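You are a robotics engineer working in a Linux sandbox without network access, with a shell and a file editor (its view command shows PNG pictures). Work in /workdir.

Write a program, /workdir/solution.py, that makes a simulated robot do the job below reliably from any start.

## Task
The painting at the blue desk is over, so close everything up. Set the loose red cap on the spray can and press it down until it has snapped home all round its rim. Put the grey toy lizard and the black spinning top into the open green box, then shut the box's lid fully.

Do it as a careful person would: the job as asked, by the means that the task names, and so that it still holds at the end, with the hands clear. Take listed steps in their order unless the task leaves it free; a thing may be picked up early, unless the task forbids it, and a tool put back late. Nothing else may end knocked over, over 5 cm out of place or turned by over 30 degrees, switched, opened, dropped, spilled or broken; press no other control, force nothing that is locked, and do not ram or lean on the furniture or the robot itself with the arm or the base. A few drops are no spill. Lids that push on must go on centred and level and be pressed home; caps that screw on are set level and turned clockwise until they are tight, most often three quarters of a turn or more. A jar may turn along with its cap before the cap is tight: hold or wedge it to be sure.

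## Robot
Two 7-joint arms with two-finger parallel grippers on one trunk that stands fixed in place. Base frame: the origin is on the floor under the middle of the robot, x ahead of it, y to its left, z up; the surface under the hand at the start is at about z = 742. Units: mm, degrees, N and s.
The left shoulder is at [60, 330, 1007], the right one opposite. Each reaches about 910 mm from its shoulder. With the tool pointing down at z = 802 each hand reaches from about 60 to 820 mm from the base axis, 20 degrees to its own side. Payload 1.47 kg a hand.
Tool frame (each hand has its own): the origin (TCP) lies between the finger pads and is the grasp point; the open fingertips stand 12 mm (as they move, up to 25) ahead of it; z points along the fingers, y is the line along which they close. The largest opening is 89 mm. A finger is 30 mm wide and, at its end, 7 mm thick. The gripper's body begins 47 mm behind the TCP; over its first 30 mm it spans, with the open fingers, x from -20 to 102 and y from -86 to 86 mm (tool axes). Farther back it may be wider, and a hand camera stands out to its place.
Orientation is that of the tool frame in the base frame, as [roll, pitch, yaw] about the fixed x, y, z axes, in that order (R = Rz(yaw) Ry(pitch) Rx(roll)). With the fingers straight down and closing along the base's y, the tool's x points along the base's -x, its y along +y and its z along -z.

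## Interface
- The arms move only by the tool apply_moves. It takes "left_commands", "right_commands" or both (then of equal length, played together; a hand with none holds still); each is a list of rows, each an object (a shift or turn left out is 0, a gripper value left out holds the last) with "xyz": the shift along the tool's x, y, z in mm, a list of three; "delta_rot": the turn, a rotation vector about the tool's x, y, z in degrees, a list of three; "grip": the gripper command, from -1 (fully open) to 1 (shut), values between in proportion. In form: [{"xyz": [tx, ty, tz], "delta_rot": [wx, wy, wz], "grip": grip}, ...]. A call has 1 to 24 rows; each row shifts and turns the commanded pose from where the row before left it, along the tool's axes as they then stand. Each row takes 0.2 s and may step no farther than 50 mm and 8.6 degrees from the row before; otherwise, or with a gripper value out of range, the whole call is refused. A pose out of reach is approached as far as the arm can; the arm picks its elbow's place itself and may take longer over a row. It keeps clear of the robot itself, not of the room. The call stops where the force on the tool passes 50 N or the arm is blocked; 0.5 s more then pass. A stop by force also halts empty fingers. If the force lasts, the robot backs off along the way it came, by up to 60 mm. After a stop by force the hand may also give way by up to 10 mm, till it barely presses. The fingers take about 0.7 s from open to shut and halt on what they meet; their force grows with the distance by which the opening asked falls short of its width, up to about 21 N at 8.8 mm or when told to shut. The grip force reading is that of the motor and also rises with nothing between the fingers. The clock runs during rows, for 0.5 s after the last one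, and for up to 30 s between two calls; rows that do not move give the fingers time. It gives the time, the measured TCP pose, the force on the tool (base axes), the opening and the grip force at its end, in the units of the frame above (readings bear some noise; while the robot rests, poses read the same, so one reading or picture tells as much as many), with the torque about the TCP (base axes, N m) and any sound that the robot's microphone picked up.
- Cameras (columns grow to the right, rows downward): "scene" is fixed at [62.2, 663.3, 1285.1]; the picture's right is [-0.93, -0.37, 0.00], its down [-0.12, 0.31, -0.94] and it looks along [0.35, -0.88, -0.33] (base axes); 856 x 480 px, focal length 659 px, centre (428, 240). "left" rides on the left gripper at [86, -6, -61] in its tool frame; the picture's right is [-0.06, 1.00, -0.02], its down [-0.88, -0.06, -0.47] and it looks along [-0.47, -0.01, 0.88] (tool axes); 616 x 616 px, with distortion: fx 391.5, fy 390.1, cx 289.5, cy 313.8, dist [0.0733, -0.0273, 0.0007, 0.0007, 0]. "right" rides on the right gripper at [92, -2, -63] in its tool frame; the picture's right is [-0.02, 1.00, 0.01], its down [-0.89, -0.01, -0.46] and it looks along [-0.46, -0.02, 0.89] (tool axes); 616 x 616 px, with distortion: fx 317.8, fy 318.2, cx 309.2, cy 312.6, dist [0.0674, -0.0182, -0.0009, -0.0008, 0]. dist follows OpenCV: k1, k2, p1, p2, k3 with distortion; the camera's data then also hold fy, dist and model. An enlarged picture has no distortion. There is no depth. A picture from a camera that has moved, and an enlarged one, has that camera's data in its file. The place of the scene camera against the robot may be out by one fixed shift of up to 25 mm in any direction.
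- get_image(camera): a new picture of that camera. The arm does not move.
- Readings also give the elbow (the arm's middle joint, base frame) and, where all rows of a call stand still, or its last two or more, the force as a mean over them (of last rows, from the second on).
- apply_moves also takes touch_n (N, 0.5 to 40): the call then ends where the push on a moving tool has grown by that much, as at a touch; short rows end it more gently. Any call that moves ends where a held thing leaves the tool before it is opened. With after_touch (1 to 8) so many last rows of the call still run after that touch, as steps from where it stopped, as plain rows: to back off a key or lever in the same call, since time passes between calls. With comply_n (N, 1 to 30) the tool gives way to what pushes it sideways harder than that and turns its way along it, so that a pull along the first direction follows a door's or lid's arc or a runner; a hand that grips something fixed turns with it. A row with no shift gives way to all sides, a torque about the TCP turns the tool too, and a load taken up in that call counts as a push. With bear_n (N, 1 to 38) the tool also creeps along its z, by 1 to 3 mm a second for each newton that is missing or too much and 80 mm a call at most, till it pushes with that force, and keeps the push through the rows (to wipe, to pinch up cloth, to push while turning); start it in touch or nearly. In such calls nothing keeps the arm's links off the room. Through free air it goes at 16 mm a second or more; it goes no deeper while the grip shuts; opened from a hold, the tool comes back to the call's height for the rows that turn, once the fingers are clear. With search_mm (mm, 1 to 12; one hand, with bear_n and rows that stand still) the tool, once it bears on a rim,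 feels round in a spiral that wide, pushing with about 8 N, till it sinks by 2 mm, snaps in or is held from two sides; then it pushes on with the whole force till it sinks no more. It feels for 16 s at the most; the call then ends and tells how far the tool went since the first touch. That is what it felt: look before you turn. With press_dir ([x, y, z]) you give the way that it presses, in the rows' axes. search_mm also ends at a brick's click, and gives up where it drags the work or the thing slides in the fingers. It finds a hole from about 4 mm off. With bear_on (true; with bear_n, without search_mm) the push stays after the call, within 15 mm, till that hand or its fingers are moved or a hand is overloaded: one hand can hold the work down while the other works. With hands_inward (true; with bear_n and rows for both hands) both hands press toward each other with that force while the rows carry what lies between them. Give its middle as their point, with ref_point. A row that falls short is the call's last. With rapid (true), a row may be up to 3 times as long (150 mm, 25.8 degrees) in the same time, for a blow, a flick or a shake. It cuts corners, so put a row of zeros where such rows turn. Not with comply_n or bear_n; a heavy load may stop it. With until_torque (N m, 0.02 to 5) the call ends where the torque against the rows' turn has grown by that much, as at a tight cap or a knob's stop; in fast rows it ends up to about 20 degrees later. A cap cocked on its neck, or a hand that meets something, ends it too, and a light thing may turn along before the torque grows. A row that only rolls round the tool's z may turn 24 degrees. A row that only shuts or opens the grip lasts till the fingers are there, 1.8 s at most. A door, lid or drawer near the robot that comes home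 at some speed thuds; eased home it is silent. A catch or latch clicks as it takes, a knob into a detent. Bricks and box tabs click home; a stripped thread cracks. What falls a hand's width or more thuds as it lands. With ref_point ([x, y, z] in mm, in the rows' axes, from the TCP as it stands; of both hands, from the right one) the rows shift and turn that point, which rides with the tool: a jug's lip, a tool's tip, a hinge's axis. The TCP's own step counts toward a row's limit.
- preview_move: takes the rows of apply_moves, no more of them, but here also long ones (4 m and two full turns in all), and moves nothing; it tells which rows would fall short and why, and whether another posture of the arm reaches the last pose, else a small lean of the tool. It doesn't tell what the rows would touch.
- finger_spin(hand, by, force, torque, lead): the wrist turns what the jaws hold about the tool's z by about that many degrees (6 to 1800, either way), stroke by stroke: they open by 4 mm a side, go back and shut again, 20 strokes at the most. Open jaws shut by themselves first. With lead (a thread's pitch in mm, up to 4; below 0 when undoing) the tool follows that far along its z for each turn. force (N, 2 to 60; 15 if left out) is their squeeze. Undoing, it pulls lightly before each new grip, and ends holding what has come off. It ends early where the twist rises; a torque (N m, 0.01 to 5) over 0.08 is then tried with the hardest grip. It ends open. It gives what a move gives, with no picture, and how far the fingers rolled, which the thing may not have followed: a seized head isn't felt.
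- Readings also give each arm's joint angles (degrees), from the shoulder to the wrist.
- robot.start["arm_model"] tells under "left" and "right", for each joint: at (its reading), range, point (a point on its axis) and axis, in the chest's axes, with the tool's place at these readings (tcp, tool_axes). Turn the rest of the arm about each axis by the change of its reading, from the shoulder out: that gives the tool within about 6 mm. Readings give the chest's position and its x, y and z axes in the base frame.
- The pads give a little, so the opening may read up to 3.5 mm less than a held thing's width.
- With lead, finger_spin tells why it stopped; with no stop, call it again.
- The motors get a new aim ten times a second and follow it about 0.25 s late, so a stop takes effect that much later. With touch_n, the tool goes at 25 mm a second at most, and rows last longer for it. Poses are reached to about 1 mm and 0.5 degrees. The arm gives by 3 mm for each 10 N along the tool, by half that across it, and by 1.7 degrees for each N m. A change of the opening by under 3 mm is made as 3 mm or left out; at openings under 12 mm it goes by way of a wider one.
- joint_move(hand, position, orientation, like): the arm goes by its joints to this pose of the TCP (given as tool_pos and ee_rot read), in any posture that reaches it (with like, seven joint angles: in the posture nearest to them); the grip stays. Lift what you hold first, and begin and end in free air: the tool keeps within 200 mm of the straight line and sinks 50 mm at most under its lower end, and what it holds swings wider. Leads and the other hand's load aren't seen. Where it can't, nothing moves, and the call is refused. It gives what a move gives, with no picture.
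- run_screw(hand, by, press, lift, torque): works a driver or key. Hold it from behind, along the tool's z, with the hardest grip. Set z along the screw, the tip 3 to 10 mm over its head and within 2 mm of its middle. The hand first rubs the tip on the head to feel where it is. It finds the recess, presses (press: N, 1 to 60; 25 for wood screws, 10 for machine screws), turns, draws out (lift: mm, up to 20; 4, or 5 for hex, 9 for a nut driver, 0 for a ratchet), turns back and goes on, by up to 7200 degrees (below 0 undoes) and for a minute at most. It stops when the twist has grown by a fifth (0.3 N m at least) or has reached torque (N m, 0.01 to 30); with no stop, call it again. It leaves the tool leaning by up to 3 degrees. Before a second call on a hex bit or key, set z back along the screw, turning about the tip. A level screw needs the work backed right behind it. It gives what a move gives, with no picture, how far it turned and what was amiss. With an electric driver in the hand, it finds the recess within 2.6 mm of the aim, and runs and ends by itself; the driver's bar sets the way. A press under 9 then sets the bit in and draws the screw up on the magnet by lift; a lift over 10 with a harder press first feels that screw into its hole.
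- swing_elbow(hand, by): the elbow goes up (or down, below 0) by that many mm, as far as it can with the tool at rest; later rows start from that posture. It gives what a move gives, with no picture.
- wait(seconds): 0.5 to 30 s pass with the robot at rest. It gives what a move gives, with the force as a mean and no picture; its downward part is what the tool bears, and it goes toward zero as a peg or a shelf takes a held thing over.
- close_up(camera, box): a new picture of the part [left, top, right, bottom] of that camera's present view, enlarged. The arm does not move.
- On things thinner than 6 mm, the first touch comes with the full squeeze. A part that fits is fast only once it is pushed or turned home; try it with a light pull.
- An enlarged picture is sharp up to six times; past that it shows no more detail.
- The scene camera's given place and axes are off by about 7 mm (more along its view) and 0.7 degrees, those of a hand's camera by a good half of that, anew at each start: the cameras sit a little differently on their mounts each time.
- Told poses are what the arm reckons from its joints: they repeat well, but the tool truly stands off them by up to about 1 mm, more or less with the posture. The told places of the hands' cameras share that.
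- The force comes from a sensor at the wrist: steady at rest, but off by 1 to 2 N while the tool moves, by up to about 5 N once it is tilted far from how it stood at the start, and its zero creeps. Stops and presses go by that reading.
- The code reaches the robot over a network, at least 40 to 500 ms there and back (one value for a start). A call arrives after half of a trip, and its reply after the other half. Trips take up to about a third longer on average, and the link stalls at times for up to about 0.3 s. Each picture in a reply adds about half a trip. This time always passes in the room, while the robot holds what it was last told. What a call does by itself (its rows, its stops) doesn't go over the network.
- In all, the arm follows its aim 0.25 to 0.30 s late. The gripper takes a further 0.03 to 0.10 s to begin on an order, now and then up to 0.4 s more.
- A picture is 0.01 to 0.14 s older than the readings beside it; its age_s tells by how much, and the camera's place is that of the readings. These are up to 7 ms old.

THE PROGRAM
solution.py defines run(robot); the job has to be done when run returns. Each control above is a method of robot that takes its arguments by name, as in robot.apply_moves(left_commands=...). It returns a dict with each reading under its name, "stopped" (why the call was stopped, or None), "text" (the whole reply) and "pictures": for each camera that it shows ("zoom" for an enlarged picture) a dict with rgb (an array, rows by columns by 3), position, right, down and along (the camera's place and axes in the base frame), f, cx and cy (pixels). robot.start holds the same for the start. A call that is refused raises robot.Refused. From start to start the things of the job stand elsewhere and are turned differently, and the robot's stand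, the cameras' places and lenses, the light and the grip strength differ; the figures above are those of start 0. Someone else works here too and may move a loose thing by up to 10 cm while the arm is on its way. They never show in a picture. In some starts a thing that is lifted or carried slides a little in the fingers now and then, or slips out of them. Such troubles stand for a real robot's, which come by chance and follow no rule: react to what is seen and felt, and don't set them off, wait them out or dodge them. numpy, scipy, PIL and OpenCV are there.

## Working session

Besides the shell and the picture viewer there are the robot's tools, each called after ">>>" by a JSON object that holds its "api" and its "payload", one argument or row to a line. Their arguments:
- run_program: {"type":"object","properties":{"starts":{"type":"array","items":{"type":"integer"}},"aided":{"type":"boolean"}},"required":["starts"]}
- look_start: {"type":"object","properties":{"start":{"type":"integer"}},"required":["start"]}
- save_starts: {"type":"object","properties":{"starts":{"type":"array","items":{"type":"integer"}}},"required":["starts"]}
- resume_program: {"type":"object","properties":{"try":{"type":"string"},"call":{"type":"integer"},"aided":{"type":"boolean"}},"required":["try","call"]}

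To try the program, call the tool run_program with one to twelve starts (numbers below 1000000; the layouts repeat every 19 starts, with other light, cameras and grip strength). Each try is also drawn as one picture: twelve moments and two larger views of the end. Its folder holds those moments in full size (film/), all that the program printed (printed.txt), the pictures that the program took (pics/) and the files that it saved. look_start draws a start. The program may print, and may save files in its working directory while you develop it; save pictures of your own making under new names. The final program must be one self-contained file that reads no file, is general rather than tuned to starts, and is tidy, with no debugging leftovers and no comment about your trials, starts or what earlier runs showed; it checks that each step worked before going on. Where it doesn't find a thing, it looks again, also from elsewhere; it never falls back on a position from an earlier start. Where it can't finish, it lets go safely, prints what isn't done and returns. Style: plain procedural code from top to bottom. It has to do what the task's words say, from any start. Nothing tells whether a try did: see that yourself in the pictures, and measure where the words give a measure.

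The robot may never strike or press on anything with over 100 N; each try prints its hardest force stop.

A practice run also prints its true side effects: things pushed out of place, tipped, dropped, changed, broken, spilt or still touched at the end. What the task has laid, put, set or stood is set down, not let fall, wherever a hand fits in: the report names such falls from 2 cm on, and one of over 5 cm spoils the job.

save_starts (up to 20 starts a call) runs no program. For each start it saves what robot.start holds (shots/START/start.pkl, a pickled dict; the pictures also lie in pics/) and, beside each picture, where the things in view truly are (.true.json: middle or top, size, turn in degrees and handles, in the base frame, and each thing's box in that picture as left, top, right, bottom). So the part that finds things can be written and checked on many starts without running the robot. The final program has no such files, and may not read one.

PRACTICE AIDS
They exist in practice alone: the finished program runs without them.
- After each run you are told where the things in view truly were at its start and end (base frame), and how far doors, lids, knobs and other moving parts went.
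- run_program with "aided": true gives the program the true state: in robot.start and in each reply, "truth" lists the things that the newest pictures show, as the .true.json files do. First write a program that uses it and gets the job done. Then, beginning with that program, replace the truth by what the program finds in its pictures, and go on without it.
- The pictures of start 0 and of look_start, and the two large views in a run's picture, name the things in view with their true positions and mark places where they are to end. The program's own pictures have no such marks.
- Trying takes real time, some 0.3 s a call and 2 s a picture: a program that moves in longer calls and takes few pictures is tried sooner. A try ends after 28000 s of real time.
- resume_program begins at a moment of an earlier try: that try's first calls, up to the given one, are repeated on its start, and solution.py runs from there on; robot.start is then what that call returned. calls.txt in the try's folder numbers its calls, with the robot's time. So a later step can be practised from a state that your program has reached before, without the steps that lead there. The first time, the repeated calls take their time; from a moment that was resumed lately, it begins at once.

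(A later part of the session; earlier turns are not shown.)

```bash
cd /workdir && cat src/c_shapes.py src/c_things.py
```

```text
# ---------------------------------------------------------------- fitting shapes to pictures
# A thing is [x, y, z, lean_x, lean_y, yaw, scale]: how a model of it stands in the room.

def upright(place, yaw=0.0, scale=1.0):
    return np.r_[place, 0, 0, yaw, scale]


def placed(thing, points):
    return thing[:3] + thing[6] * np.dot(points, FINGERS_DOWN @ axes_of(thing).T)


def relative(thing, points):
    return (points - thing[:3]) @ axes_of(thing) @ FINGERS_DOWN / thing[6]


def ring(radius, height, angles=range(0, 360, 20)):
    return np.array([[radius * heading(a + side) + height * UP for side in (-1, 1)] for a in angles])


def fit_outline(views, outline, guess, spread, mount=None, tries=4):
    """Fit a thing to the views' edges; give it and the share of it that each view shows.
    outline(eye) gives the model's dashes as seen from there. Given the camera's mount,
    the turn of that is put right along with the thing."""
    dashes = [outline(relative(guess, view.place)) for view in views]

    def misses(values):
        if mount is not None:
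            mount[3:] = values[7:]
            for view in views:
                remount(view, mount)
        return [gaps(view, placed(values[:7], shown)) for view, shown in zip(views, dashes)]

    if mount is not None:
        guess, spread = np.r_[guess, mount[3:]], np.r_[spread, 0.3, 0.3, 0.2]
    values = fit(lambda v: np.concatenate(misses(v)), guess, spread, 4, tries)
    return values[:7], np.array([np.mean(np.abs(miss) < 1.5) for miss in misses(values)])


def seek_outline(views, outline, guesses, shifts, spread, mount=None):
    """Try each guess at each shift, fit the likeliest, and give the best fit."""
    score = np.array([sum(likeness(view, shifts[:, None, None] + placed(
        guess, outline(relative(guess, view.place))[::2]), 3) for view in views)
        for guess in guesses])
    fits = []
    for _ in range(5):
        guess, shift = np.unravel_index(score.argmax(), score.shape)
        fits.append(fit_outline(views, outline, shifted(guesses[guess], shifts[shift]), spread,
                                tries=1))
        score[guess, np.linalg.norm(shifts - shifts[shift], axis=1) < 7] = 0
    best, _ = max(fits, key=lambda found: found[1].sum())
    return fit_outline(views, outline, best, spread, mount, 8)


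def seen_in(view, image, points):
    """What an image of the view holds at these points; zero beyond its borders."""
    pixels = np.moveaxis(project(view, points)[..., ::-1], -1, 0)
    return ndimage.map_coordinates(np.float32(image), pixels, order=0)


def coloured(view, channel):
    """Where red or green clearly outweighs the other two colours."""
    rgb = cv2.GaussianBlur(np.float32(view.rgb), (0, 0), 1)
    return 0.83 * rgb[..., channel] - 12 > np.delete(rgb, channel, 2).max(2)


def most_coloured(views, channel, places, body):
    """The one of these places round which the points of body show the colour most."""
    score = sum(seen_in(view, coloured(view, channel), places[:, None] + body).mean(1)
                for view in views)
    near = np.linalg.norm(places - places[score.argmax()], axis=1) < 40
    return places[near & (score >= 0.95 * score.max())].mean(0)


# ---------------------------------------------------------------- finding the things
# The models of the cap and the can are in units of their diameter, the others in mm.

CAP_TOP = 0.39 * UP  # from its middle
CAN_HEIGHT = 2.7
CAN_SEAT = 2.62 * UP  # from the can's foot to the middle of its cap
AROUND = np.array([heading(angle) for angle in range(0, 360, 10)])
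CAP = np.concatenate([radius * AROUND + height * UP for radius, height in (
    (0.495, 0), (0.487, 0.69), (0.481, 0.72), (0.464, 0.746), (0.438, 0.764), (0.407, 0.77),
    (0.2, 0.78))]) - CAP_TOP
BEADS = np.array([(25.6, -0.5, -2.2, 7.8), (13.6, -3.9, 0.2, 7.9), (3.3, -3.5, -1, 7.3),
                  (-7.1, 0.7, -1.5, 6.2), (-17.7, 3.9, -2.8, 5.8), (-28.8, 3, -3.6, 5.2)])
LEGS = (14.9, -7.1)


def cap_outline(eye):
    rays = CAP - eye
    ahead, *sideways = np.linalg.svd(rays.mean(0)[None])[2]
    flat = rays @ np.transpose(sideways) / (rays @ ahead)[:, None] * np.linalg.norm(eye)
    hull = cv2.convexHull(np.float32(flat), returnPoints=False)[:, 0]
    return np.concatenate([dashed(CAP[a], CAP[b], int(12 * np.linalg.norm(flat[a] - flat[b]) + 0.7))
                           for a, b in zip(hull, np.roll(hull, 1))])


def lizard_outline(eye):
    """The lizard is a row of beads with two rods for legs; its x points to the head."""
    sideways = np.linalg.svd([eye])[2][1:]
    flank = 2.6 * unit(np.cross(eye, [0, 1, 0]))
    dashes = np.concatenate(
        [centre + ring(radius, 0, range(0, 360, 24))[..., :2] @ sideways for *centre, radius in BEADS]
        + [dashed((x, -19, -2), (x, 19, -2), 12) + side * flank for x in LEGS for side in (-1, 1)])
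    apart = np.linalg.norm((dashes[:, :1] - BEADS[:, :3]) @ sideways.T, axis=2)
    return dashes[np.all(apart > BEADS[:, 3] - 0.1, axis=1)]


def can_outline(eye):
    facing = bearing(eye)
    half = np.degrees(np.arccos(min(0.49 / np.hypot(*eye[:2]), 1)))
    dashes = [ring(*at) for at in ((0.475, 2.225), (0.383, 2.355), (0.243, 2.49), (0.125, 2.66))]
    if half > 45:
        dashes += [ring(0.49, height, facing + np.linspace(-half, half, 8)) for height in (0.05, 1.98)]
        dashes += [dashed(0.2 * UP, 2 * UP, 12) + 0.49 * heading(facing + s * half) for s in (-1, 1)]
    return np.concatenate(dashes)


def box_outline(eye):
    """The box's x points to its hinge. Its rim slopes down toward the front."""
    outer, inner = (np.array([(front, -side, low), (28, -side, 118), (back, -side, 118),
                              (back, side, 118), (28, side, 118), (front, side, low),
                              (front, -side, low)])
                    for front, back, side, low in ((-56.2, 51.2, 78.7, 65), (-53.6, 48.7, 75.1, 66.6)))
    dashes = [dashed(rim[k], rim[k + 1], count)
              for rim in (outer, inner) for k, count in enumerate((8, 2, 8, 2, 8, 8))]
    for ends, faces_eye in (([0, 2], eye[1] < -85), ([2, 3], eye[0] > 60),
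                            ([3, 5], eye[1] > 85), ([5, 6], eye[0] < -60)):
        if faces_eye:
            tops, feet = outer[ends], outer[ends] * [1, 1, 0]
            dashes += [dashed(*feet, 10), dashed(tops[0], feet[0], 4), dashed(tops[1], feet[1], 4)]
    return np.concatenate(dashes)


def top_outline(eye):
    """The top is a disc round the origin, with a stem and a small foot below it."""
    facing, side = bearing(eye), 1 if eye[2] > 0 else -1
    under = np.concatenate([ring(11, -39.5, range(0, 360, 45))] + [
        dashed(-10 * UP, -34 * UP, 4) + 4.6 * heading(facing + turn) for turn in (-90, 90)])
    crossing = under[:, 0] + (eye - under[:, 0]) * under[:, 0, 2:] / (under[:, 0, 2:] - eye[2])
    shown = (np.linalg.norm(crossing, axis=1) > 27) | (side < 0)
    return np.r_[ring(24.3, 3.2 * side, range(0, 360, 10)),
                 ring(24.3, -3.2 * side, facing + np.linspace(-75, 75, 12)), under[shown]]


def search_cap(views, desk, mount, fallen):
    """It stands on its rim; once fallen, it may also lie any way up, or hang on the can."""
    low, high = CAN_AREA
    places = lattice([*low, desk + 25], [*high, desk + 170], [8, 8, 145])
    place = most_coloured(views, RED, places, 45 * CAP[::7])
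    guesses = [upright(place, 0, diameter) for diameter in (60, 64, 68, 72)]
    if fallen:
        guesses += [np.r_[place, lean * heading(angle)[:2], 0, 65] for lean, apart
                    in ((18, 60), (36, 30), (90, 15)) for angle in range(0, 360, apart)]
    cap, shares = seek_outline(views, cap_outline, guesses, lattice([-15, -15, -18], [15, 15, 18], 3),
                               [3, 3, 4, 6 * fallen, 6 * fallen, 0, 3], None if fallen else mount)
    face = placed(cap, np.r_[0.2 * AROUND, 0.35 * AROUND] + CAP_TOP)
    reds = [seen_in(view, cv2.GaussianBlur(view.rgb[..., RED], (0, 0), 1), face) for view in views]
    if lean_of(cap) < 25 and np.median(np.std(reds, 1) / (np.mean(reds, 1) + 1)) > 0.12:
        cap[3:5] = 180, 0  # that is not its even top but its shaded hollow
        return fit_outline(views, cap_outline, cap, [3, 3, 4, 0, 0, 0, 2])
    return cap, shares


def search_can(views, desk, diameter):
    """The red band under the can's dome narrows the search."""
    places = lattice(*np.c_[CAN_AREA, [desk, desk]], 3)
    score = 0
    for view in views:
        band = places + diameter * (0.5 * unit((view.place - places) * [1, 1, 0]) + 2.1 * UP)
        score = score + seen_in(view, ndimage.maximum_filter(coloured(view, RED), 21), band)
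    guesses = [upright(places.mean(0) + rise * UP, 0, diameter) for rise in (-5, 0, 5)]
    shifts = places[score >= score.max() / 3] - places.mean(0)
    return seek_outline(views, can_outline, guesses, shifts, [4, 4, 4, 0, 0, 0, 1])


def search_box(views, desk, mount=None):
    places = lattice([230, -400, desk], [600, 100, desk], 10)
    place = most_coloured(views, GREEN, places, lattice([-45, -75, 10], [45, 75, 70], 30))
    guesses = [upright(place, yaw, 1.01) for yaw in range(-30, 31, 4)]
    shifts = lattice([-36, -36, 0], [36, 36, 0], 3)
    return seek_outline(views, box_outline, guesses, shifts, [4, 4, 1, 0, 0, 3, 0.03], mount)


def search_top(views, low, high, desk, fallen):
    """It stands on its foot; once fallen, it may also lie on its disc or on both its rims."""
    guesses = [upright([0, 0, desk + 44])]
    if fallen:
        guesses += [np.r_[0, 0, desk + 4, 180, 0, 0, 1]]
        guesses += [np.r_[0, 0, desk + 24, 71 * heading(a)[:2], 0, 1] for a in range(0, 360, 15)]
    shifts = lattice([*low, 0], [*high, 0], 4)
    return seek_outline(views, top_outline, guesses, shifts, [4, 4, 3, 6 * fallen, 6 * fallen, 0, 0])


def lizard_stencil(yaw, flip, step):
    """The lizard from above, as plan_of would show it: a row of beads with two pairs of legs."""
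    grid = lattice([-48, -48], [48, 48], step)
    along, across = (grid @ np.c_[heading(yaw), flip * heading(yaw + 90)][:2]).T
    beads = [np.hypot(along - x, across - y) - radius for x, y, _, radius in BEADS]
    legs = [np.maximum(np.abs(along - x) - 2.7, np.abs(across) - 19.7) for x in LEGS]
    outside = np.min(beads + legs, 0).reshape(96 // step + 1, -1)
    return np.float32(np.clip(0.5 - outside / 2.5, 0, 1)), np.float32(outside < 7)


def plan_of(view, low, high, height, step):
    """The picture's red light, laid out flat at that height: grey is bright in it, blue is not."""
    points = lattice([*low, height], [*high, height], step)
    points = points.reshape(len(np.unique(points[:, 0])), -1, 3)
    red = cv2.GaussianBlur(np.log(np.float32(view.rgb[..., RED]) + 20), (0, 0), 0.7 * step)
    return cv2.remap(red - red.mean(), np.float32(project(view, points)), None, cv2.INTER_LINEAR)


def match_lizard(views, low, high, height, step, turns):
    """The place and turn at which the stencil correlates best with the views."""
    plans = [plan_of(view, np.subtract(low, 48), np.add(high, 48), height, step) for view in views]
    best = (-1, None, None)
    for yaw, flip in turns:
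        body, near = lizard_stencil(yaw, flip, step)
        near /= near.sum()
        body = (body - body[near > 0].mean()) / body[near > 0].std() * near
        scores = []
        for plan in plans:
            alike, mean, square = (cv2.matchTemplate(image, weights, cv2.TM_CCORR) for image, weights
                                   in ((plan, body), (plan, near), (plan ** 2, near)))
            scores.append(alike / np.sqrt(np.abs(square - mean ** 2) + 0.003))
        total = np.sum(np.maximum(scores, 0) ** 6, 0)
        row, column = np.unravel_index(total.argmax(), total.shape)
        if total.max() > best[0]:
            place = np.r_[np.add(low, step * np.array([row, column])), height]
            lizard = np.r_[place, 90 * (1 - flip) * heading(yaw)[:2], yaw, 1]
            best = total.max(), lizard, np.array(scores)[:, row, column]
    return best[1:]


def search_lizard(views, low, high, height):
    """It lies on its belly or on its back. The black one is darker than the desk: no match."""
    rough, _ = match_lizard(views, low, high, height, 2, product(range(0, 360, 10), (1, -1)))
    turns = product(rough[5] + np.r_[-10:11:2, 170:191:2], (1, -1))
    return match_lizard(views, rough[:2] - 12, rough[:2] + 12, height, 1, turns)


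def bare_desk(view):
    """Where a picture shows the blue desk or the cap, leaving out the hand's wide open fingers."""
    red, green, blue = cv2.split(np.log(cv2.GaussianBlur(np.float32(view.rgb), (0, 0), 1.5) + 15))
    grey, desk = np.percentile(blue - red, [35, 85])
    bare = (blue - red > 0.65 * grey + 0.35 * desk) & (green - red < 0.45)
    bare &= green > np.median(green[bare]) - 0.7
    bare |= ndimage.maximum_filter(coloured(view, RED), 13)
    tips = [(15, 0, 16), (-15, -41, 12), (-15, 41, 12), (0, 0, -35)]
    (_, high), (left, _), (right, _), (_, low) = np.int32(
        project(view, view.pose[:3] + tips @ axes_of(view.pose).T))
    bare[high:, :left] = bare[high:, right:] = bare[low:] = False
    patches = ndimage.label(ndimage.binary_opening(bare, np.ones((5, 5))))[0]
    return (patches > 0) & (np.bincount(patches.ravel())[patches] > bare.sum() / 6)


def floor_covered(view, box):
    """The area in square cm over which grey things hide the box's green floor."""
    red, green, blue = cv2.split(cv2.GaussianBlur(np.float32(view.rgb), (0, 0), 1))
    greenness = (green - (red + blue) / 2) / (green + 10)
    floor = seen_in(view, greenness, placed(box, lattice([-48, -70, 6], [44, 70, 6], 1)))
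    return np.sum(floor < 0.5 * np.percentile(floor, 70)) / 100


OUTLINES = {'cap': cap_outline, 'can': can_outline, 'box': box_outline,
            'lizard': lizard_outline, 'top': top_outline}
```

```bash
cd /workdir && cat src/d_hands.py src/z_dbg.py
```

```text
# ---------------------------------------------------------------- looking and handling

def look(job, hand):
    """A view from a hand's camera, once the arm has settled."""
    note(job, job.robot.wait(seconds=0.7))
    picture = job.robot.get_image(camera=hand)['pictures'][hand]
    return view_of(picture, present(job, hand), job.mount[hand])


def survey(job, hand, poses):
    """Views from these poses, or from beside them in a later attempt, with open fingers."""
    aside = np.sin(-2 * job.attempt) * np.array([35, 0, 0, 0, 0, -12])
    views = []
    for pose in poses:
        move(job, hand, pose + aside)
        if not views:
            grip(job, hand, FULL_OPENING)
        views.append(look(job, hand))
    if hand == 'right':
        tuck_elbow(job)
    if not job.mount[hand].any():
        job.mount[hand] = find_mount(views)
    return [remount(view, job.mount[hand]) for view in views]


def found(name, thing, shares, least=0.45):
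    """Accept what a search gives only if two views agree with it."""
    if np.sort(shares)[-2] < least:
        raise Trouble(f'the {name} is not found')
    return thing


def confirm(job, hand, name, thing):
    """A new view, which has to show the thing where it is thought to be."""
    view = look(job, hand)
    _, shares = fit_outline([view], OUTLINES[name], thing, [2, 2, 1, 0, 0, 1, 0], tries=8)
    if shares[0] < 0.3:
        raise Trouble(f'the {name} is not where it should be')
    return view


def aloft(job, pose):
    """The pose lifted clear of the things, but under the ceiling that slopes down on the right."""
    return at_height(pose, np.clip(1245 + 0.72 * pose[1], job.desk + 140, job.desk + 290))


def hand_points(opening):
    """Points along the outer edges of a hand and its camera, in the tool's frame."""
    tip, half = tip_reach(opening), opening / 2
    side, camera = (np.linspace(corners[:-1], corners[1:], 6).reshape(-1, 3) for corners in (
        [(16, half + 8, tip), (16, half + 15, tip - 40), (8, 58.5 + 0.65 * half, tip - 78),
         (21, 52, -52), (32, 50, -140), (36, 36, -250), (56, 18, -130), (56, 18, -90), (21, 18, -49)],
        [(72, 20, -66), (110, 20, -58), (110, 20, -95), (56, 18, -130)]))
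    points = np.r_[side, side * [-1, 1, 1], camera]
    return np.r_[points, points * [1, -1, 1]]


def filled(job, views, points):
    """Which points the can or the box with its open lid fills, and which may be filled by other
    things because no view looks through them onto the bare desk."""
    x, y, z = relative(job.can, points).T
    known = (np.hypot(x, y) < np.minimum(0.5, 2.85 - z)) & (z < CAN_HEIGHT)
    x, y, z = relative(job.box, points).T
    known |= (np.abs(x) < 57) & (np.abs(y) < 80) & (z < np.where(x < 28, 101 + 0.63 * x, 240))
    hidden = [seen_in(view, bare_desk(view), points) == 0 for view in views]
    return known, np.all(hidden, 0) & (points[:, 2] < job.desk + 150) if views else known


def clearest(job, grasps, views=()):
    """Of grasps (pose, width, dislike), one that leaves room round the hand and has not failed."""
    corner = np.r_[grasps[0][0][:2] - 200, job.desk]
    blocks = np.reshape(filled(job, views, lattice(corner, corner + [400, 400, 300], 5)),
                        (2, 81, 81, -1))
    rooms = [5 * (ndimage.distance_transform_edt(~block) - ndimage.distance_transform_edt(block))
             for block in blocks if block.any()]

    def cost(grasp):
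        pose, width, dislike = grasp
        cells = (pose[:3] + hand_points(width + 12) @ axes_of(pose).T - corner).T / 5
        lack = sum(max(18 - ndimage.map_coordinates(room, cells, order=1, cval=99).min(), 0) ** 2
                   for room in rooms)
        failed = sum(np.exp(-np.sum(((pose - other) / [8, 8, 8, 12, 12, 25]) ** 2))
                     for other in job.failed)
        return dislike + lack / 4 + 100 * failed

    return min(grasps, key=cost)[:2]


def give_up_grasp(job, grasp, why):
    job.failed.append(grasp)
    raise Trouble(why)


def pick_up(job, hand, name, thing, views, grasp, width, spread, mount=None):
    """Come down round a thing, looking again on the way, and take hold of it.
    Give the thing as the close views show it."""
    move(job, hand, aloft(job, grasp))
    if hand == 'right':
        tuck_elbow(job)
    grip(job, hand, width + PLAY[name])
    for height in (105, 45):
        if feel(job, hand, shifted(grasp, height * UP), step=8) > 6:
            give_up_grasp(job, grasp, f'the way down to the {name} is blocked')
        views = views + [confirm(job, hand, name, thing)]
        grasp_on_thing = relative(thing, grasp[:3])
        thing, _ = fit_outline(views, OUTLINES[name], thing, spread, mount, tries=12)
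        grasp = np.r_[placed(thing, grasp_on_thing), grasp[3:]]
    move(job, hand, shifted(grasp, 40 * UP), exact=True)

    beyond = 5 if name == 'lizard' else 0  # it is so flat that the fingers feel for the desk
    if feel(job, hand, shifted(grasp, -beyond * UP), force=3, step=3) > beyond + 4.5:
        give_up_grasp(job, grasp, f'the fingers do not get round the {name}')
    confirm(job, hand, name, thing)

    job.held = grip(job, hand, width - 12, gently=True)
    if abs(job.held - width) > 4.5:
        grip(job, hand, width + PLAY[name], gently=True)
        give_up_grasp(job, grasp, f'the fingers have missed the {name}')
    job.holder, job.trail = hand, [present(job, hand)]
    return thing


def carry(job, hand, *poses, exact=False):
    """Move calmly with a thing in the hand, and remember the way."""
    job.trail += poses
    move(job, hand, *poses, step=20, exact=exact)
    if not holds(job, hand):
        raise Trouble('the hand has lost its hold')


def holds(job, hand):
    return job.holder == hand and job.read[hand + '_grip_width'] > job.held - 6


def let_go(job, hand, play):
    job.holder = None
    grip(job, hand, job.held + play, gently=True)


def back_off(job, hand):
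    """Put back what the hand still holds, by the way it came, and lift the hand clear."""
    if holds(job, hand):
        places = (job.trail - present(job, hand))[:, :3]
        far, legs = (np.linalg.norm(ways, axis=1) for ways in (places, np.diff(places, axis=0)))
        passed = np.argmin(far[:-1] + far[1:] - legs)
        move(job, hand, *job.trail[passed:0:-1], shifted(job.trail[0], 30 * UP), step=20)
        feel(job, hand, job.trail[0], force=3)
        let_go(job, hand, 8)
    elif job.holder == hand:
        job.holder = None
    move(job, hand, aloft(job, present(job, hand)), step=20)


import pickle as _pk, traceback as _tb, sys as _sys
np.set_printoptions(precision=1, suppress=True, linewidth=200)
T = {}; META = []; NCALL = [0]; LOG = []
def brief(n):
    t = T.get(n)
    return t and ' '.join(str(int(x)) for x in t['centre']) + ''.join(f' {k[0]}{t[k]:g}' for k in ('tilt', 'yaw', 'now') if k in t)
def _take(r):
    L = r.get('truth') or []
    for t in L:
        n = t['name']
        if n == 'toy lizard':
            both = [u for u in L if u['name'] == n]
            if len(both) == 2 and 'black' not in T: n = 'grey' if t['centre'][0] == max(u['centre'][0] for u in both) else 'black'
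            elif 'black' in T: n = 'black' if np.linalg.norm(np.subtract(t['centre'], T['black']['centre'])) < 10 else 'grey'
            else: continue
        T[n] = t
class _Spy:
    def __init__(s, robot):
        s.r = robot; s.start = {k: v for k, v in robot.start.items() if k != 'truth'}; s.Refused = robot.Refused; _take(robot.start); s.last = {}
    def call(s, name, kw):
        f = _sys._getframe(); chain = {}
        while f: chain[f.f_code.co_name] = f.f_locals; f = f.f_back
        if name == 'apply_moves' and 'carry' in chain:
            thing = 'cap' if 'cap_the_can' in chain else chain['stow']['pick_up_toy'].__name__[8:]
            key = chain['carry']['hand'] + '_commands'; rows = kw[key]; w = chain['carry']['job'].held
            if DROP.get(thing) and (thing != 'cap' or 'set_cap_on_can' in chain and key[0] == 'l'):
                k = DROP[thing][0]; DROP[thing][0] -= len(rows)
                if k < len(rows):
                    DROP[thing].pop(0); rows[k]['grip'] = 1 - 2 * (w + 7) / 88.7
                    s.r.apply_moves(**{key: rows[:k + 3]}); NCALL[0] += 1
                    r = s.r.apply_moves(**{key: [{}, {}, {}, {'grip': 1 - 2 * (w - 12) / 88.7}]}); r['stopped'] = 'forced: the held thing left the tool'; print('  forced')
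                    return r
        return getattr(s.r, name)(**kw)
    def __getattr__(s, name):
        def f(**kw):
            r = s.call(name, kw); NCALL[0] += 1; _take(r); r.pop('truth', None)
            h = kw.get('hand') or kw.get('camera') or ('left' if 'left_commands' in kw else 'right')
            line = f'{NCALL[0]} {name} {h} '
            if h + '_tool_pos' in r and name != 'wait':
                line += f"t{r.get('clock')} {r[h+'_tool_pos']} {r[h+'_ee_rot']} w{r[h+'_grip_width']} F{r[h+'_wrist_force']} q{[int(x) for x in r[h+'_joint angles']]} e{[int(x) for x in r[h+'_elbow']]} {(r['stopped'] or '')[:40]}"
            line += f" {r.get('heard') or ''}"
            for n in ('lid', 'spray can', 'grey', 'black', 'spinning top', 'green parts box', 'green parts box lid', 'nozzle tray', 'black tray', 'relief picture'):
                b = brief(n)
                if b != s.last.get(n): line += f' | {n}: {b}'; s.last[n] = b
            if name != 'wait' or len(line) > 20: LOG.append(line)
            return r
        return f
_run, _look, _found, _fit, _seek, _feel, _press, _clearest, _covered = run, look, found, fit_outline, seek_outline, feel, press, clearest, floor_covered
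OUT = []
def print(*a):
    OUT.append(' '.join(str(x) for x in a)); LOG.append('## ' + OUT[-1])
def _who(k): return _sys._getframe(k + 1).f_code.co_name
def look(job, hand):
    v = _look(job, hand); tag = _who(2) + (':' + _sys._getframe(1).f_locals['name'] if _who(1) == 'confirm' else '')
    META.append(dict(hand=hand, tag=tag, pose=v.pose, width=job.read[hand + '_grip_width'], truth=dict(T), call=NCALL[0], mount=job.mount[hand].copy(), desk=job.desk, box=job.box, can=job.can,
                     thing=_sys._getframe(1).f_locals.get('thing')))
    return v
def found(name, thing, shares, *a):
    print('  found', name, thing, np.int32(shares * 100)); return _found(name, thing, shares, *a)
def fit_outline(views, outline, guess, *a, **k):
    t, q = _fit(views, outline, guess, *a, **k)
    if _who(1) == 'confirm': print('  conf', _who(2), outline.__name__[:-8], (t - guess)[:3], int(q[0] * 100))
    return t, q
def seek_outline(views, outline, guesses, *a, **k):
    t, q = _seek(views, outline, guesses, *a, **k)
    if _who(1) == 'cap_in_hand': print('  held', (t - guesses[0])[:5], int(q[0] * 100))
    return t, q
def feel(job, hand, *a, **k):
    d = _feel(job, hand, *a, **k)
    if d > 2.5: print('  feel', _who(1), round(d, 1))
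    return d
def press(job, hand, *a):
    z = present(job, hand)[2]; n = len(job.heard); _press(job, hand, *a); print('  press', round(z - job.desk, 1), round(present(job, hand)[2] - z, 1), job.heard[n:])
def clearest(*a):
    g = _clearest(*a); print('  grasp', g[0], round(g[1], 1)); return g
def floor_covered(*a):
    c = _covered(*a); print('  covered', c); return c
DROP = {}
FORCE = dict(cap=[(9, 15)] * 3); ONLY_CAP = True
_change = change_hands
def change_hands(job):
    if ONLY_CAP: raise StopIteration
    _change(job)
def run(robot):
    rng = np.random.default_rng(int(robot.start['pictures']['left']['rgb'].sum()))
    DROP.update({k: [int(rng.integers(*x)) for x in v] for k, v in FORCE.items()}); LOG.append(str(DROP))
    try: _run(_Spy(robot))
    except StopIteration: print('Done: cap')
    except Exception: print(_tb.format_exc()[-900:])
    finally:
        open('out.txt', 'w').write('\n'.join(OUT) + '\n'); open('log.txt', 'w').write('\n'.join(LOG) + '\n'); _pk.dump(META, open('meta.pkl', 'wb'))
```

```bash
cd /workdir && cat src/e_task.py
```

```text
# ---------------------------------------------------------------- the cap

def cap_grasps(cap):
    """Across its diameter: lying on its side, with the camera at its open end. Upside down, it
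    may also be pinched by its wall."""
    diameter, axis = cap[6], -axes_of(cap)[:, 2]
    if abs(axis[2]) > 0.97:
        depth, yaws = 5, range(-15, 230, 15)
    elif axis[2] > 0.5:
        depth, yaws = 9, [(bearing(axis) + 15) % 180 - 15]
    else:
        depth, yaws = 9, [np.clip((bearing(axis) + 38) % 360 - 38, -25, 308)]
    spans = [(0, diameter, 0)]
    if axis[2] < -0.97:
        spans += [(side * (diameter / 2 - 3), 5, 20) for side in (-1, 1)]
    return [(pose_at(cap[:3] + aside * heading(yaw + 90) + (tip_reach(width) - depth) * UP, yaw, pitch),
             width, dislike + abs(yaw - 10) / 15 + abs(pitch - 10) / 5)
            for (aside, width, dislike), yaw, pitch in product(spans, yaws, (-10, 0, 10, 20))]


def pick_up_cap(job, views, cap):
    grasp = clearest(job, cap_grasps(cap), views)
    if job.cap_lifted:
        return pick_up(job, 'left', 'cap', cap, views, *grasp, [2, 2, 2, 3, 3, 0, 1])
    cap = pick_up(job, 'left', 'cap', cap, views, *grasp, [2, 2, 2, 0, 0, 0, 2], job.mount['left'])
    job.cap_lifted, job.desk = True, cap[2] - cap[6] * CAP_TOP[2]
    job.can, _ = fit_outline(views, can_outline, at_height(job.can, job.desk), [3, 3, 1, 0, 0, 0, 1])
    return cap


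def cap_in_hand(view, cap, grasp):
    """Where a view shows the held cap, which may have slid since it was taken."""
    cap, shares = seek_outline([view], cap_outline, [moved(cap, grasp, view.pose)],
                               lattice([-10] * 3, [10] * 3, 1), [2, 2, 2, 3, 3, 0, 0])
    if shares[0] < 0.35:
        raise Trouble('the cap is not seen in the fingers')
    return cap


def set_cap_on_can(job, hand, cap):
    grasp = present(job, hand)
    over = moved(grasp, cap, upright(placed(job.can, CAN_HEIGHT * UP + CAP_TOP) + 14 * UP, cap[5]))
    carry(job, hand, at_height(grasp, over[2]), over)
    view = confirm(job, hand, 'can', job.can)
    job.can, _ = fit_outline([view], can_outline, job.can, [3, 3, 0, 0, 0, 0, 0])
    cap = cap_in_hand(view, cap, grasp)
    seated = moved(view.pose, cap, upright(placed(job.can, CAN_SEAT), cap[5]))
    carry(job, hand, at_height(seated, over[2]), exact=True)
    if feel(job, hand, shifted(seated, -10 * UP), force=3, step=2.5) > 18:
        raise Trouble('the cap does not go down over the can')
    press(job, hand, 28, 'snap')
    let_go(job, hand, 14)


def hand_cap_over(job, cap):
    """Turn a fallen cap upright: offer it top first to the right hand, which takes it to the can."""
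    grasp = present(job, 'left')
    x, _, z = axes_of(cap)[:, 2] @ axes_of(grasp)
    slant = np.degrees(np.arctan2(x, -z))
    place = [380, 20, job.desk + 340]
    offer = pose_at(place, 90, -90 - slant) if slant < 40 else pose_at(place, 270, 90 - slant)
    carry(job, 'left', at_height(grasp, job.desk + 280), offer)
    cap = cap_in_hand(look(job, 'left'), cap, grasp)

    take = pose_at(placed(cap, 0.6 * CAP_TOP), 0, roll=90)
    survey(job, 'right', [pose_at([330, -300, 1030], 30), pose_at([360, -200, 1070], 10, roll=45),
                          shifted(take, [0, -130, 0])])
    move(job, 'right', shifted(take, [0, -45, 0]), exact=True)
    if feel(job, 'right', take, force=3, step=3) > 6 or not holds(job, 'left'):
        raise Trouble('the right hand does not get round the cap')
    grip(job, 'right', cap[6] - 12, gently=True)
    let_go(job, 'left', 20)
    job.holder, job.trail = 'right', job.trail[:2]
    move(job, 'left', shifted(offer, [0, 70, 0]), pose_at([330, 380, 1100], 60))
    carry(job, 'right', pose_at(job.can[:3] + 300 * UP, 60), pose_at(job.can[:3] + 260 * UP, 60))
    return moved(cap, take, present(job, 'right'))


def press_cap_home(job):
    """Press on the cap with shut fingers: in its middle, then round its rim."""
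    cap = shifted(job.can, job.can[6] * CAN_SEAT)
    touch = pose_at(placed(cap, CAP_TOP) + tip_reach(0) * UP, 20)
    here = present(job, 'left')
    move(job, 'left', at_height(here, max(here[2], touch[2] + 20)), shifted(touch, 65 * UP))
    confirm(job, 'left', 'cap', cap)
    grip(job, 'left', 0)
    for offset in [np.zeros(3)] + [0.22 * cap[6] * heading(angle) for angle in (20, 110, 200, 290)]:
        above = shifted(touch, offset + 14 * UP)
        move(job, 'left', above)
        if not 3 < feel(job, 'left', shifted(above, -24 * UP), force=3, step=2) < 18:
            raise Trouble('the cap does not sit on the can')
        press(job, 'left', 36, 'snap')
        move(job, 'left', above)
    move(job, 'left', shifted(touch, 65 * UP))
    grip(job, 'left', FULL_OPENING)
    confirm(job, 'left', 'cap', cap)
    if 'snap' not in job.heard:
        raise Trouble('the cap has not snapped home')


def cap_the_can(job):
    poses = [pose_at([385, 160, 1075], 0), pose_at([455, 140, 1065], 10, -22)]
    poses += [pose_at([385, 90, 1075], yaw) for yaw in (10, 57, 104, 151)]
    toward_can = 0.7 * min(job.can[1] - 90, 40) if job.cap_lifted else 0
    views = survey(job, 'left', [shifted(pose, [0, toward_can, 0]) for pose in poses])
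    cap = found('cap', *search_cap(views, job.desk, job.mount['left'], fallen=job.cap_lifted))
    if not job.cap_lifted:
        job.desk = cap[2] - cap[6] * CAP_TOP[2]
    on_can = job.cap_lifted and np.hypot(*(cap - job.can)[:2]) < 40
    if not on_can:
        job.can = found('can', *search_can(views, job.desk, cap[6]))
    if not on_can or lean_of(cap) > 5:
        job.box, _ = search_box(views, job.desk)
        cap = pick_up_cap(job, views, cap)
        if lean_of(cap) < 60:
            set_cap_on_can(job, 'left', cap)
        else:
            try:
                set_cap_on_can(job, 'right', hand_cap_over(job, cap))
            finally:
                if lean_of(present(job, 'right')) > 60 and not holds(job, 'right'):
                    move(job, 'right', shifted(present(job, 'right'), [0, -80, 0]))
                back_off(job, 'right')
                park_right_hand(job)
    press_cap_home(job)


# ---------------------------------------------------------------- the toys and the box

def box_pose(job, ahead, left, height, pitch=0, roll=0, turn=27):
    """A pose counted from the middle of the box's foot, ahead toward its hinge."""
    yaw = job.box[5]
    place = job.box[:3] + ahead * heading(yaw) + left * heading(yaw + 90) + height * UP
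    return pose_at(place, yaw, pitch, roll, turn)


def find_box(job, all_round=False):
    """Views from all round also put the turn of the camera's mount right."""
    poses = [pose_at([380, -170, 1055], yaw) for yaw in ((149, 106, 63, 20) if all_round else (50,))]
    poses += [pose_at([380, -240, 1055], 15), pose_at([450, -220, 1045], 20, -22)]
    views = survey(job, 'right', poses)
    job.box = found('box', *search_box(views, job.desk, job.mount['right'] if all_round else None))
    return views


def look_at_box(job):
    move(job, 'right', box_pose(job, -45, 0, 285, 5), box_pose(job, -10, 0, 280, -15))
    grip(job, 'right', FULL_OPENING)
    return confirm(job, 'right', 'box', job.box)


def pick_up_lizard(job, views):
    """Take it by the ends of its legs, or where there is no room for that, by tail or head."""
    lizard = found('lizard', *search_lizard(views, *TOY_AREA, job.desk + 4))
    grasps = []
    for along, width, dislike in ((14, 40, 0), (-7, 40, 10), (24, 40, 15),
                                  (-28.5, 12, 20), (35, 15, 25), (-17, 40, 30)):
        place = at_height(placed(lizard, [along, 0, 0]), job.desk + tip_reach(width))
        for yaw in np.arange((lizard[5] + 20) % 180 - 20, 215, 180):
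            pose = in_reach('right', pose_at(place, yaw))
            uneven = width * abs(axes_of(pose)[2, 1])  # one fingertip stands higher
            grasps.append((pose, width, dislike + abs(yaw - 105) / 20 + 8 * uneven ** 2))
    return pick_up(job, 'right', 'lizard', lizard, views, *clearest(job, grasps),
                   [3, 3, 4, 8, 8, 3, 0.01])


def pick_up_top(job, views):
    """Take it across its disc, or by its foot if that is uppermost."""
    top = found('top', *search_top(views, *TOY_AREA, job.desk, fallen=job.attempt > 0))
    axis = -axes_of(top)[:, 2]
    width, middle = (22, placed(top, -37 * UP)) if axis[2] < -0.85 else (50, top[:3])
    place = middle + (tip_reach(width) - 11) * UP
    yaws = range(-15, 200, 15) if abs(axis[2]) > 0.85 else [(bearing(axis) - 5) % 180 + 5]
    grasps = [(pose_at(place, yaw, 10), width, abs(yaw - 70) / 10) for yaw in yaws]
    top = pick_up(job, 'right', 'top', top, views, *clearest(job, grasps), [3, 3, 3, 2, 2, 0, 0.01])
    return np.r_[placed(top, -12 * UP), top[3:]]


def put_in_box(job, toy, side):
    """Carry a toy low to the box, slip it in under the open lid, and set it down on that side."""
    grasp = present(job, 'right')
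    behind, hang = (grasp - toy[:6])[:3] @ heading(grasp[5]), grasp[2] - job.desk
    if grasp[0] > job.box[0] + 90:
        lane = job.box[1] - 190  # over the free desk on the box's right
        carry(job, 'right', at_height(grasp, job.desk + 100),
              pose_at([grasp[0] - 75, lane, job.desk + 100], 75, 10),
              pose_at([job.box[0] + 20, lane, grasp[2] + 35], 40, 10))
    else:
        carry(job, 'right', at_height(grasp, job.desk + 180))
    tuck_elbow(job)
    beside, before, entry, inside = (
        box_pose(job, ahead + 0.4 * behind, left, height, pitch + 0.2 * behind, 8.5 * side)
        for ahead, left, height, pitch in ((-28, -170, hang + 114, 22), (-28, 7 * side, hang + 114, 22),
                                           (-11, 7 * side, 120, 22),
                                           (-1, 15 * side, max(hang - 5, 41), 13.5)))
    carry(job, 'right', beside, before)
    confirm(job, 'right', 'box', job.box)
    try:
        feel(job, 'right', entry, inside)
        if present(job, 'right')[2] - hang > job.desk + 32:
            raise Trouble('the way into the box is blocked')
        let_go(job, 'right', 7)
    finally:
        move(job, 'right', entry, before, step=15)


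def stow(job, pick_up_toy, side):
    views = find_box(job)
    covered = floor_covered(look_at_box(job), job.box)
    if job.attempt == 0 or covered < job.covered + 3:
        move(job, 'right', box_pose(job, -30, -100, 285))
        tuck_elbow(job)
        views += survey(job, 'right', [
            pose_at([340, -335, 1000], 45, -20), pose_at([400, -345, 995], 15, -15),
            pose_at([480, -340, 995], 5, 8), pose_at([610, -350, 995], 20, -15),
            pose_at([640, -335, 1010], 90, -22)])
        put_in_box(job, pick_up_toy(job, views), side)
        covered = floor_covered(look_at_box(job), job.box)
        if covered < job.covered + 3:
            raise Trouble('the toy is not seen in the box')
    job.covered = covered


def shut_lid(job):
    """Draw the lid down with shut fingers, round its hinge, and press its front till it clicks."""
    find_box(job)
    scale = job.box[6]
    arc = [box_pose(job, 50 * scale + 17 - radius * np.cos(np.radians(angle)), 0,
                    122 * scale + 24 + radius * np.sin(np.radians(angle)))
           for angle, radius in zip(range(100, -1, -10), [92] * 9 + [100] * 2)]
    move(job, 'right', at_height(arc[0], job.desk + 295))
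    grip(job, 'right', 0)
    if feel(job, 'right', arc[0]) > 15:
        raise Trouble('the fingers do not get behind the lid')
    above = box_pose(job, -40 * scale, 0, 140 * scale)
    move(job, 'right', *arc[1:], above, step=10)
    if not 5 < feel(job, 'right', shifted(above, -40 * UP), force=3, step=2) < 30:
        raise Trouble('the lid does not lie on the box')
    press(job, 'right', 36, 'click')
    move(job, 'right', above)
    view = look_at_box(job)
    opening = placed(job.box, lattice([-30, -50, 100], [20, 50, 100], 5))
    if 'click' not in job.heard or seen_in(view, coloured(view, GREEN), opening).mean() > 0.5:
        raise Trouble('the lid has not clicked shut')


# ---------------------------------------------------------------- the job

def get_ready(job):
    unwind(job, 'right')
    unwind(job, 'left')
    park_right_hand(job)


def park_right_hand(job):
    tuck_elbow(job, 50)
    move(job, 'right', pose_at([310, -260, 1060], 20), pose_at([330, -400, 955], 40))
    tuck_elbow(job, 45)


def change_hands(job):
    move(job, 'left', at_height(present(job, 'left'), 1080), pose_at([330, 300, 1080], 30))
    move(job, 'right', pose_at([330, -280, 1045], 80))
    tuck_elbow(job, 65)
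    find_box(job, all_round=True)


def went_well(job, step, *arguments):
    try:
        step(job, *arguments)
    except (Trouble, job.robot.Refused) as trouble:
        print(f'{step.__name__}: {trouble}')
        return False
    return True


def persist(job, hand, step, *arguments):
    """Attempt a step till it has worked, backing off after each trouble."""
    for attempt in range(ATTEMPTS):
        job.attempt = attempt
        if went_well(job, step, *arguments):
            return True
        if not (went_well(job, back_off, hand) or went_well(job, back_off, hand)):
            break
    return False


def run(robot):
    job = SimpleNamespace(robot=robot, read=dict(robot.start), heard='', attempt=0,
                          mount={'left': np.zeros(6), 'right': np.zeros(6)},
                          desk=ROUGH_DESK, can=None, box=None, covered=0.0,
                          cap_lifted=False, holder=None, held=0.0, trail=[], failed=[])
    steps = [('parking the right hand', 'right', get_ready),
             ('capping the spray can', 'left', cap_the_can),
             ('finding the box', 'right', change_hands),
             ('putting the grey lizard into the box', 'right', stow, pick_up_lizard, 1),
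             ('putting the spinning top into the box', 'right', stow, pick_up_top, -1),
             ('shutting the box', 'right', shut_lid)]
    for number, (_, *step) in enumerate(steps):
        if not persist(job, *step):
            print('Not done:', '; '.join(name for name, *_ in steps[number:]))
            return
    print('Done: the can is capped, both toys are in the box, and its lid is shut.')
```

```bash
cd /workdir/dev && cat ed.py t_clear.py t_clear3.py sm.py t_cap.py t_toys.py drops.py lg.py
```

```text
def sub(f,a,b):
    f='/workdir/src/'+f; s=open(f).read(); assert s.count(a)==1,(f,a,s.count(a)); open(f,'w').write(s.replace(a,b))
def cut(f,a,b,new=''):
    f='/workdir/src/'+f; s=open(f).read(); i=s.index(a); j=s.index(b,i) if b else len(s); open(f,'w').write(s[:i]+new+s[j:])
from capsets import *
import functools
def true_room(T,desk,P):
    D=T['spray can']['size'][2]/2.7
    q=P-np.r_[T['spray can']['centre'][:2],desk]; rad=np.interp(q[:,2]/D,[0,2.22,2.36,2.5,2.52,2.7],[.5,.5,.38,.24,.125,.125])*D
    dc=np.maximum(np.hypot(q[:,0],q[:,1])-rad,q[:,2]-2.7*D)
    b=T['green parts box']; x,y,z=relative(upright(np.r_[b['centre'][:2],desk],b['yaw']+90),P).T; x=x-2.5
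    db=np.maximum.reduce([x-52,-57-x,abs(y)-79,z-np.clip(65+(x+56)*.63,65,118)]); dl=np.maximum.reduce([abs(x-50)-6,abs(y)-79,z-235])
    f=T['spool feeder']; x,y,z=relative(upright(np.r_[f['centre'][:2],desk],f['yaw']+90),P).T; a=f['size'][1]/2
    df=np.maximum.reduce([-x-a-10,abs(y)-f['size'][0]/2,z-140]); dd=np.maximum(abs(y)-f['size'][0]/2,np.hypot(x,(z-128)*a/125)-a)
    c=T['open printer preheat button']['centre']; x,y,z=relative(upright(np.r_[c[:2],desk],f['yaw']+90),P).T
    dp=np.maximum.reduce([-x-8,x-30,-y-25,z-45])
    return np.array([dc,db,dl,df,dd,dp]).min(1)
rng=np.random.default_rng(1); done=set(); R=[]
_bd=bare_desk; C={}
def bare_desk(v):
    if id(v) not in C: C[id(v)]=(_bd(v),v)
    return C[id(v)][0]
if len(sys.argv)>1: exec(sys.argv[1])
for d,V,t,m,mount in capsets('0[12][0-9]*',1) if 0 else [x for p in('01[6-9]*','022*') for x in capsets(p,1)]:
    key=int(d.split('start')[1])%19
    if key in done or t['tilt']>5: continue
    T=run_pics('../runs/'+d)[-1]['truth']; T={**T,**V[-1].truth}
    if 'spool feeder' not in T or 'open printer preheat button' not in T: continue
    done.add(key); D=t['size'][0]; desk=T['spray can']['foot_top_z'][0]; b=T['green parts box']
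    job=SimpleNamespace(can=upright(np.r_[T['spray can']['centre'][:2],desk],0,D),box=upright(np.r_[b['centre'][:2],desk]+2.5*heading(b['yaw']+90),b['yaw']+90),desk=desk,failed=[])
    n=0
    while n<9:
        c=np.r_[job.can[:2]+rng.uniform(-170,170,2),desk+.39*D] if n else np.array(t['centre'])
        if c[0]<250 or true_room(T,desk,c+D/2*AROUND).min()<0: continue
        cap=np.r_[c,180*(n%2),0,0,D]; G=cap_grasps(cap); pose,w=clearest(job,G,V)
        tr=lambda pose,w: true_room(T,desk,pose[:3]+hand_points(w+12)@axes_of(pose).T)
        r=tr(pose,w); best=max(tr(*g[:2]).min() for g in G); R.append((0 if n==0 else 1+n%2,r.min(),best,r.argmin(),w)); 
        if n==0: print((key,int(pose[5]),int(pose[3:5]@heading(pose[5]-90)[:2]*1.01),int(r.min())),end=' ')
        n+=1
R=np.array(R); print()
for k in range(3):
    r=R[R[:,0]==k]; print(k,len(r),'chosen free',np.mean(r[:,1]>0).round(2),'>5',np.mean(r[:,1]>5).round(2),'any free',np.mean(r[:,2]>0).round(2),np.bincount(np.int32(r[(r[:,1]<0)&(r[:,2]>0),3])),'pinch',np.mean(r[:,4]<20).round(2))
import pickle,numpy as np,itertools
R=pickle.load(open('clear.pkl','rb')); out=[]
def pen(r,m,kind):
    r=np.float32(r); p=np.maximum(m-r,0)
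    return p.max(1) if kind=='max' else p.max(1)**2/10 if kind=='sq' else np.sqrt((p**2).sum(1))/3 if kind=='norm' else np.minimum(p,m+3).sum(1)/10
for kind,hi,m1,m2 in itertools.product(('max','sq','norm','sum'),(1,2,3),(12,18),(8,14,20)):
    P=[(pen(r[:,0],m1,kind),pen(r[:,hi],m2,kind)) for k,(t,d,w,r) in R]
    for w1,w2 in itertools.product((4,10,25),(1,2,4,8)):
        S=np.array([(k,t[np.argmin(d+w1*a+w2*b)]) for (k,(t,d,w,r)),(a,b) in zip(R,P)])
        v=[np.mean(S[S[:,0]==k,1]>m).round(2) for k in range(3) for m in(0,5)]; out.append((sum(v),kind,hi,m1,m2,w1,w2,[float(x) for x in v]))
out.sort(reverse=True); seen=set()
for o in out:
    if o[1:3] not in seen: seen.add(o[1:3]); print(o[1:])
print([np.mean([t.max()>m for kk,(t,d,w,r) in R if kk==k]).round(2).item() for k in range(3) for m in(0,5)])
import sys,glob,re
for d in sorted(glob.glob('/workdir/runs/'+sys.argv[1]+'*')):
    o=[]
    for l in open(d+'/out.txt').read().split('\n'):
        w=l.split()
        if not w: continue
        n=[float(x) for x in re.findall(r'-?\d+\.?\d*',l)]
        if w[0]=='conf': o.append(w[2][:3]+w[-1]+('!' if max(map(abs,n[:3]))>2.2 else ''))
        elif w[0]=='found': o.append('F'+w[1][:3]+str(int(sorted(n[7:])[-2]))+('' if abs(n[3])+abs(n[4])<8 else '(t%d)'%(n[3]**2+n[4]**2)**.5))
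        elif w[0]=='grasp': o.append('G(%d,%d y%d l%d w%d)'%(n[0],n[1],n[5],round((n[3]**2+n[4]**2)**.5),n[6]))
        elif w[0]=='feel':
            if w[1]!='press_cap_home' or not o[-1].startswith(('h','p')): o.append({'press_cap_home':'h'}.get(w[1],'f')+w[2])
        elif w[0]=='press':
            if abs(n[1])>.8 or len(w)>3: o.append('p'+''.join(w[2:]))
        elif w[0]=='forced': o.append('forced')
        elif w[0]=='covered': o.append('c%d'%n[0])
        elif w[0]=='held': o.append('held(%s)'%' '.join('%g'%x for x in n))
        else: o.append('<<'+(l[:8] if l.startswith(('Done','Not done')) else 'SLIP' if 'has slipped' in l else l.split(': ',1)[-1][:90])+'>>\n  ')
    L=(d.split('/')[-1]+' '+' '.join(o).strip()).split('\n'); last=None; k=0
    for l in L:
        e=l.split('<<')[-1]; k=k+1 if e==last else 0; last=e
        if k<2: print(l)
from capsets import *
for d,V,t,m,mount in capsets(sys.argv[1],2):
    t0=time.time(); c,q=search_cap(V,742,mount.copy(),True); t1=time.time()
    print(d,t['tilt'],c[:3]-t['centre'],int(lean_of(c)),round(c[6]-t['size'][0],1),np.int32(q*100),round(t1-t0), *( [search_cap(V,742,mount.copy(),False)[0][:4]-np.r_[t['centre'],0]] if t['tilt']==0 else []))
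from data import *
for d in sorted(glob.glob('../runs/'+sys.argv[1])):
    M=run_pics(d); n=0
    for i,m in enumerate(M):
        if m['tag']=='stow' and M[i-1]['tag']!='stow':
            j=i
            while j<len(M) and M[j]['tag']=='stow': j+=1
            n+=1
            if n>4: break
            V=[view(x,M[j-1]['mount']) for x in M[i-4:i-1]+M[i:j]]; desk=m['desk']; T=M[j-1]['truth']
            t0=time.time(); l,q=search_lizard(V,*TOY_AREA,desk+4); t1=time.time(); t,r=search_top(V,*TOY_AREA,desk,len(sys.argv)>2); t2=time.time()
            print(d[8:],np.int32(l[:2]-T['grey']['centre'][:2]),np.int32(q*100),int(t1-t0),'|',np.int32(t[:5]-np.r_[T['spinning top']['centre'],0,0]),T['spinning top']['tilt'],np.int32(r*100),int(t2-t1))
import sys,glob,re
for d in sorted(glob.glob('/workdir/runs/'+sys.argv[1]+'*')):
    L=open(d+'/log.txt').read().split('\n')
    for i,l in enumerate(L):
        if l.startswith('##') and ('has slipped' in l or 'lost its hold' in l):
            pos=re.search(r'\[(.*?)\]',L[i-1]); st={}
            for m in L[i-1:i+22]:
                for n,v in re.findall(r'\| ([a-z ]+): ([^|]*)',m): st[n]=v.strip()
            print(d.split('/')[-1],'F' if 'forced' in L[i-1] else 'S',pos and pos.group(1),st)
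import sys,re
L=open(sys.argv[1]+'/log.txt').read().split('\n'); pat=sys.argv[2]; b,a=int(sys.argv[3]),int(sys.argv[4]); k=int(sys.argv[5]) if len(sys.argv)>5 else 0
i=[j for j,l in enumerate(L) if re.search(pat,l)][k]
for l in L[max(0,i-b):i+a+1]:
    l=l.replace('apply_moves ','').replace(', ',' ').replace('get_image','img').replace('right','R').replace('left','L').replace('spinning ','').replace('green parts ','').replace('stopped in row','STOP')
    if l.split()[1:2]==['img'] and '|' not in l: continue
    print(re.sub(r' q\[.*?\] e\[.*?\]','',l)[:230])
```

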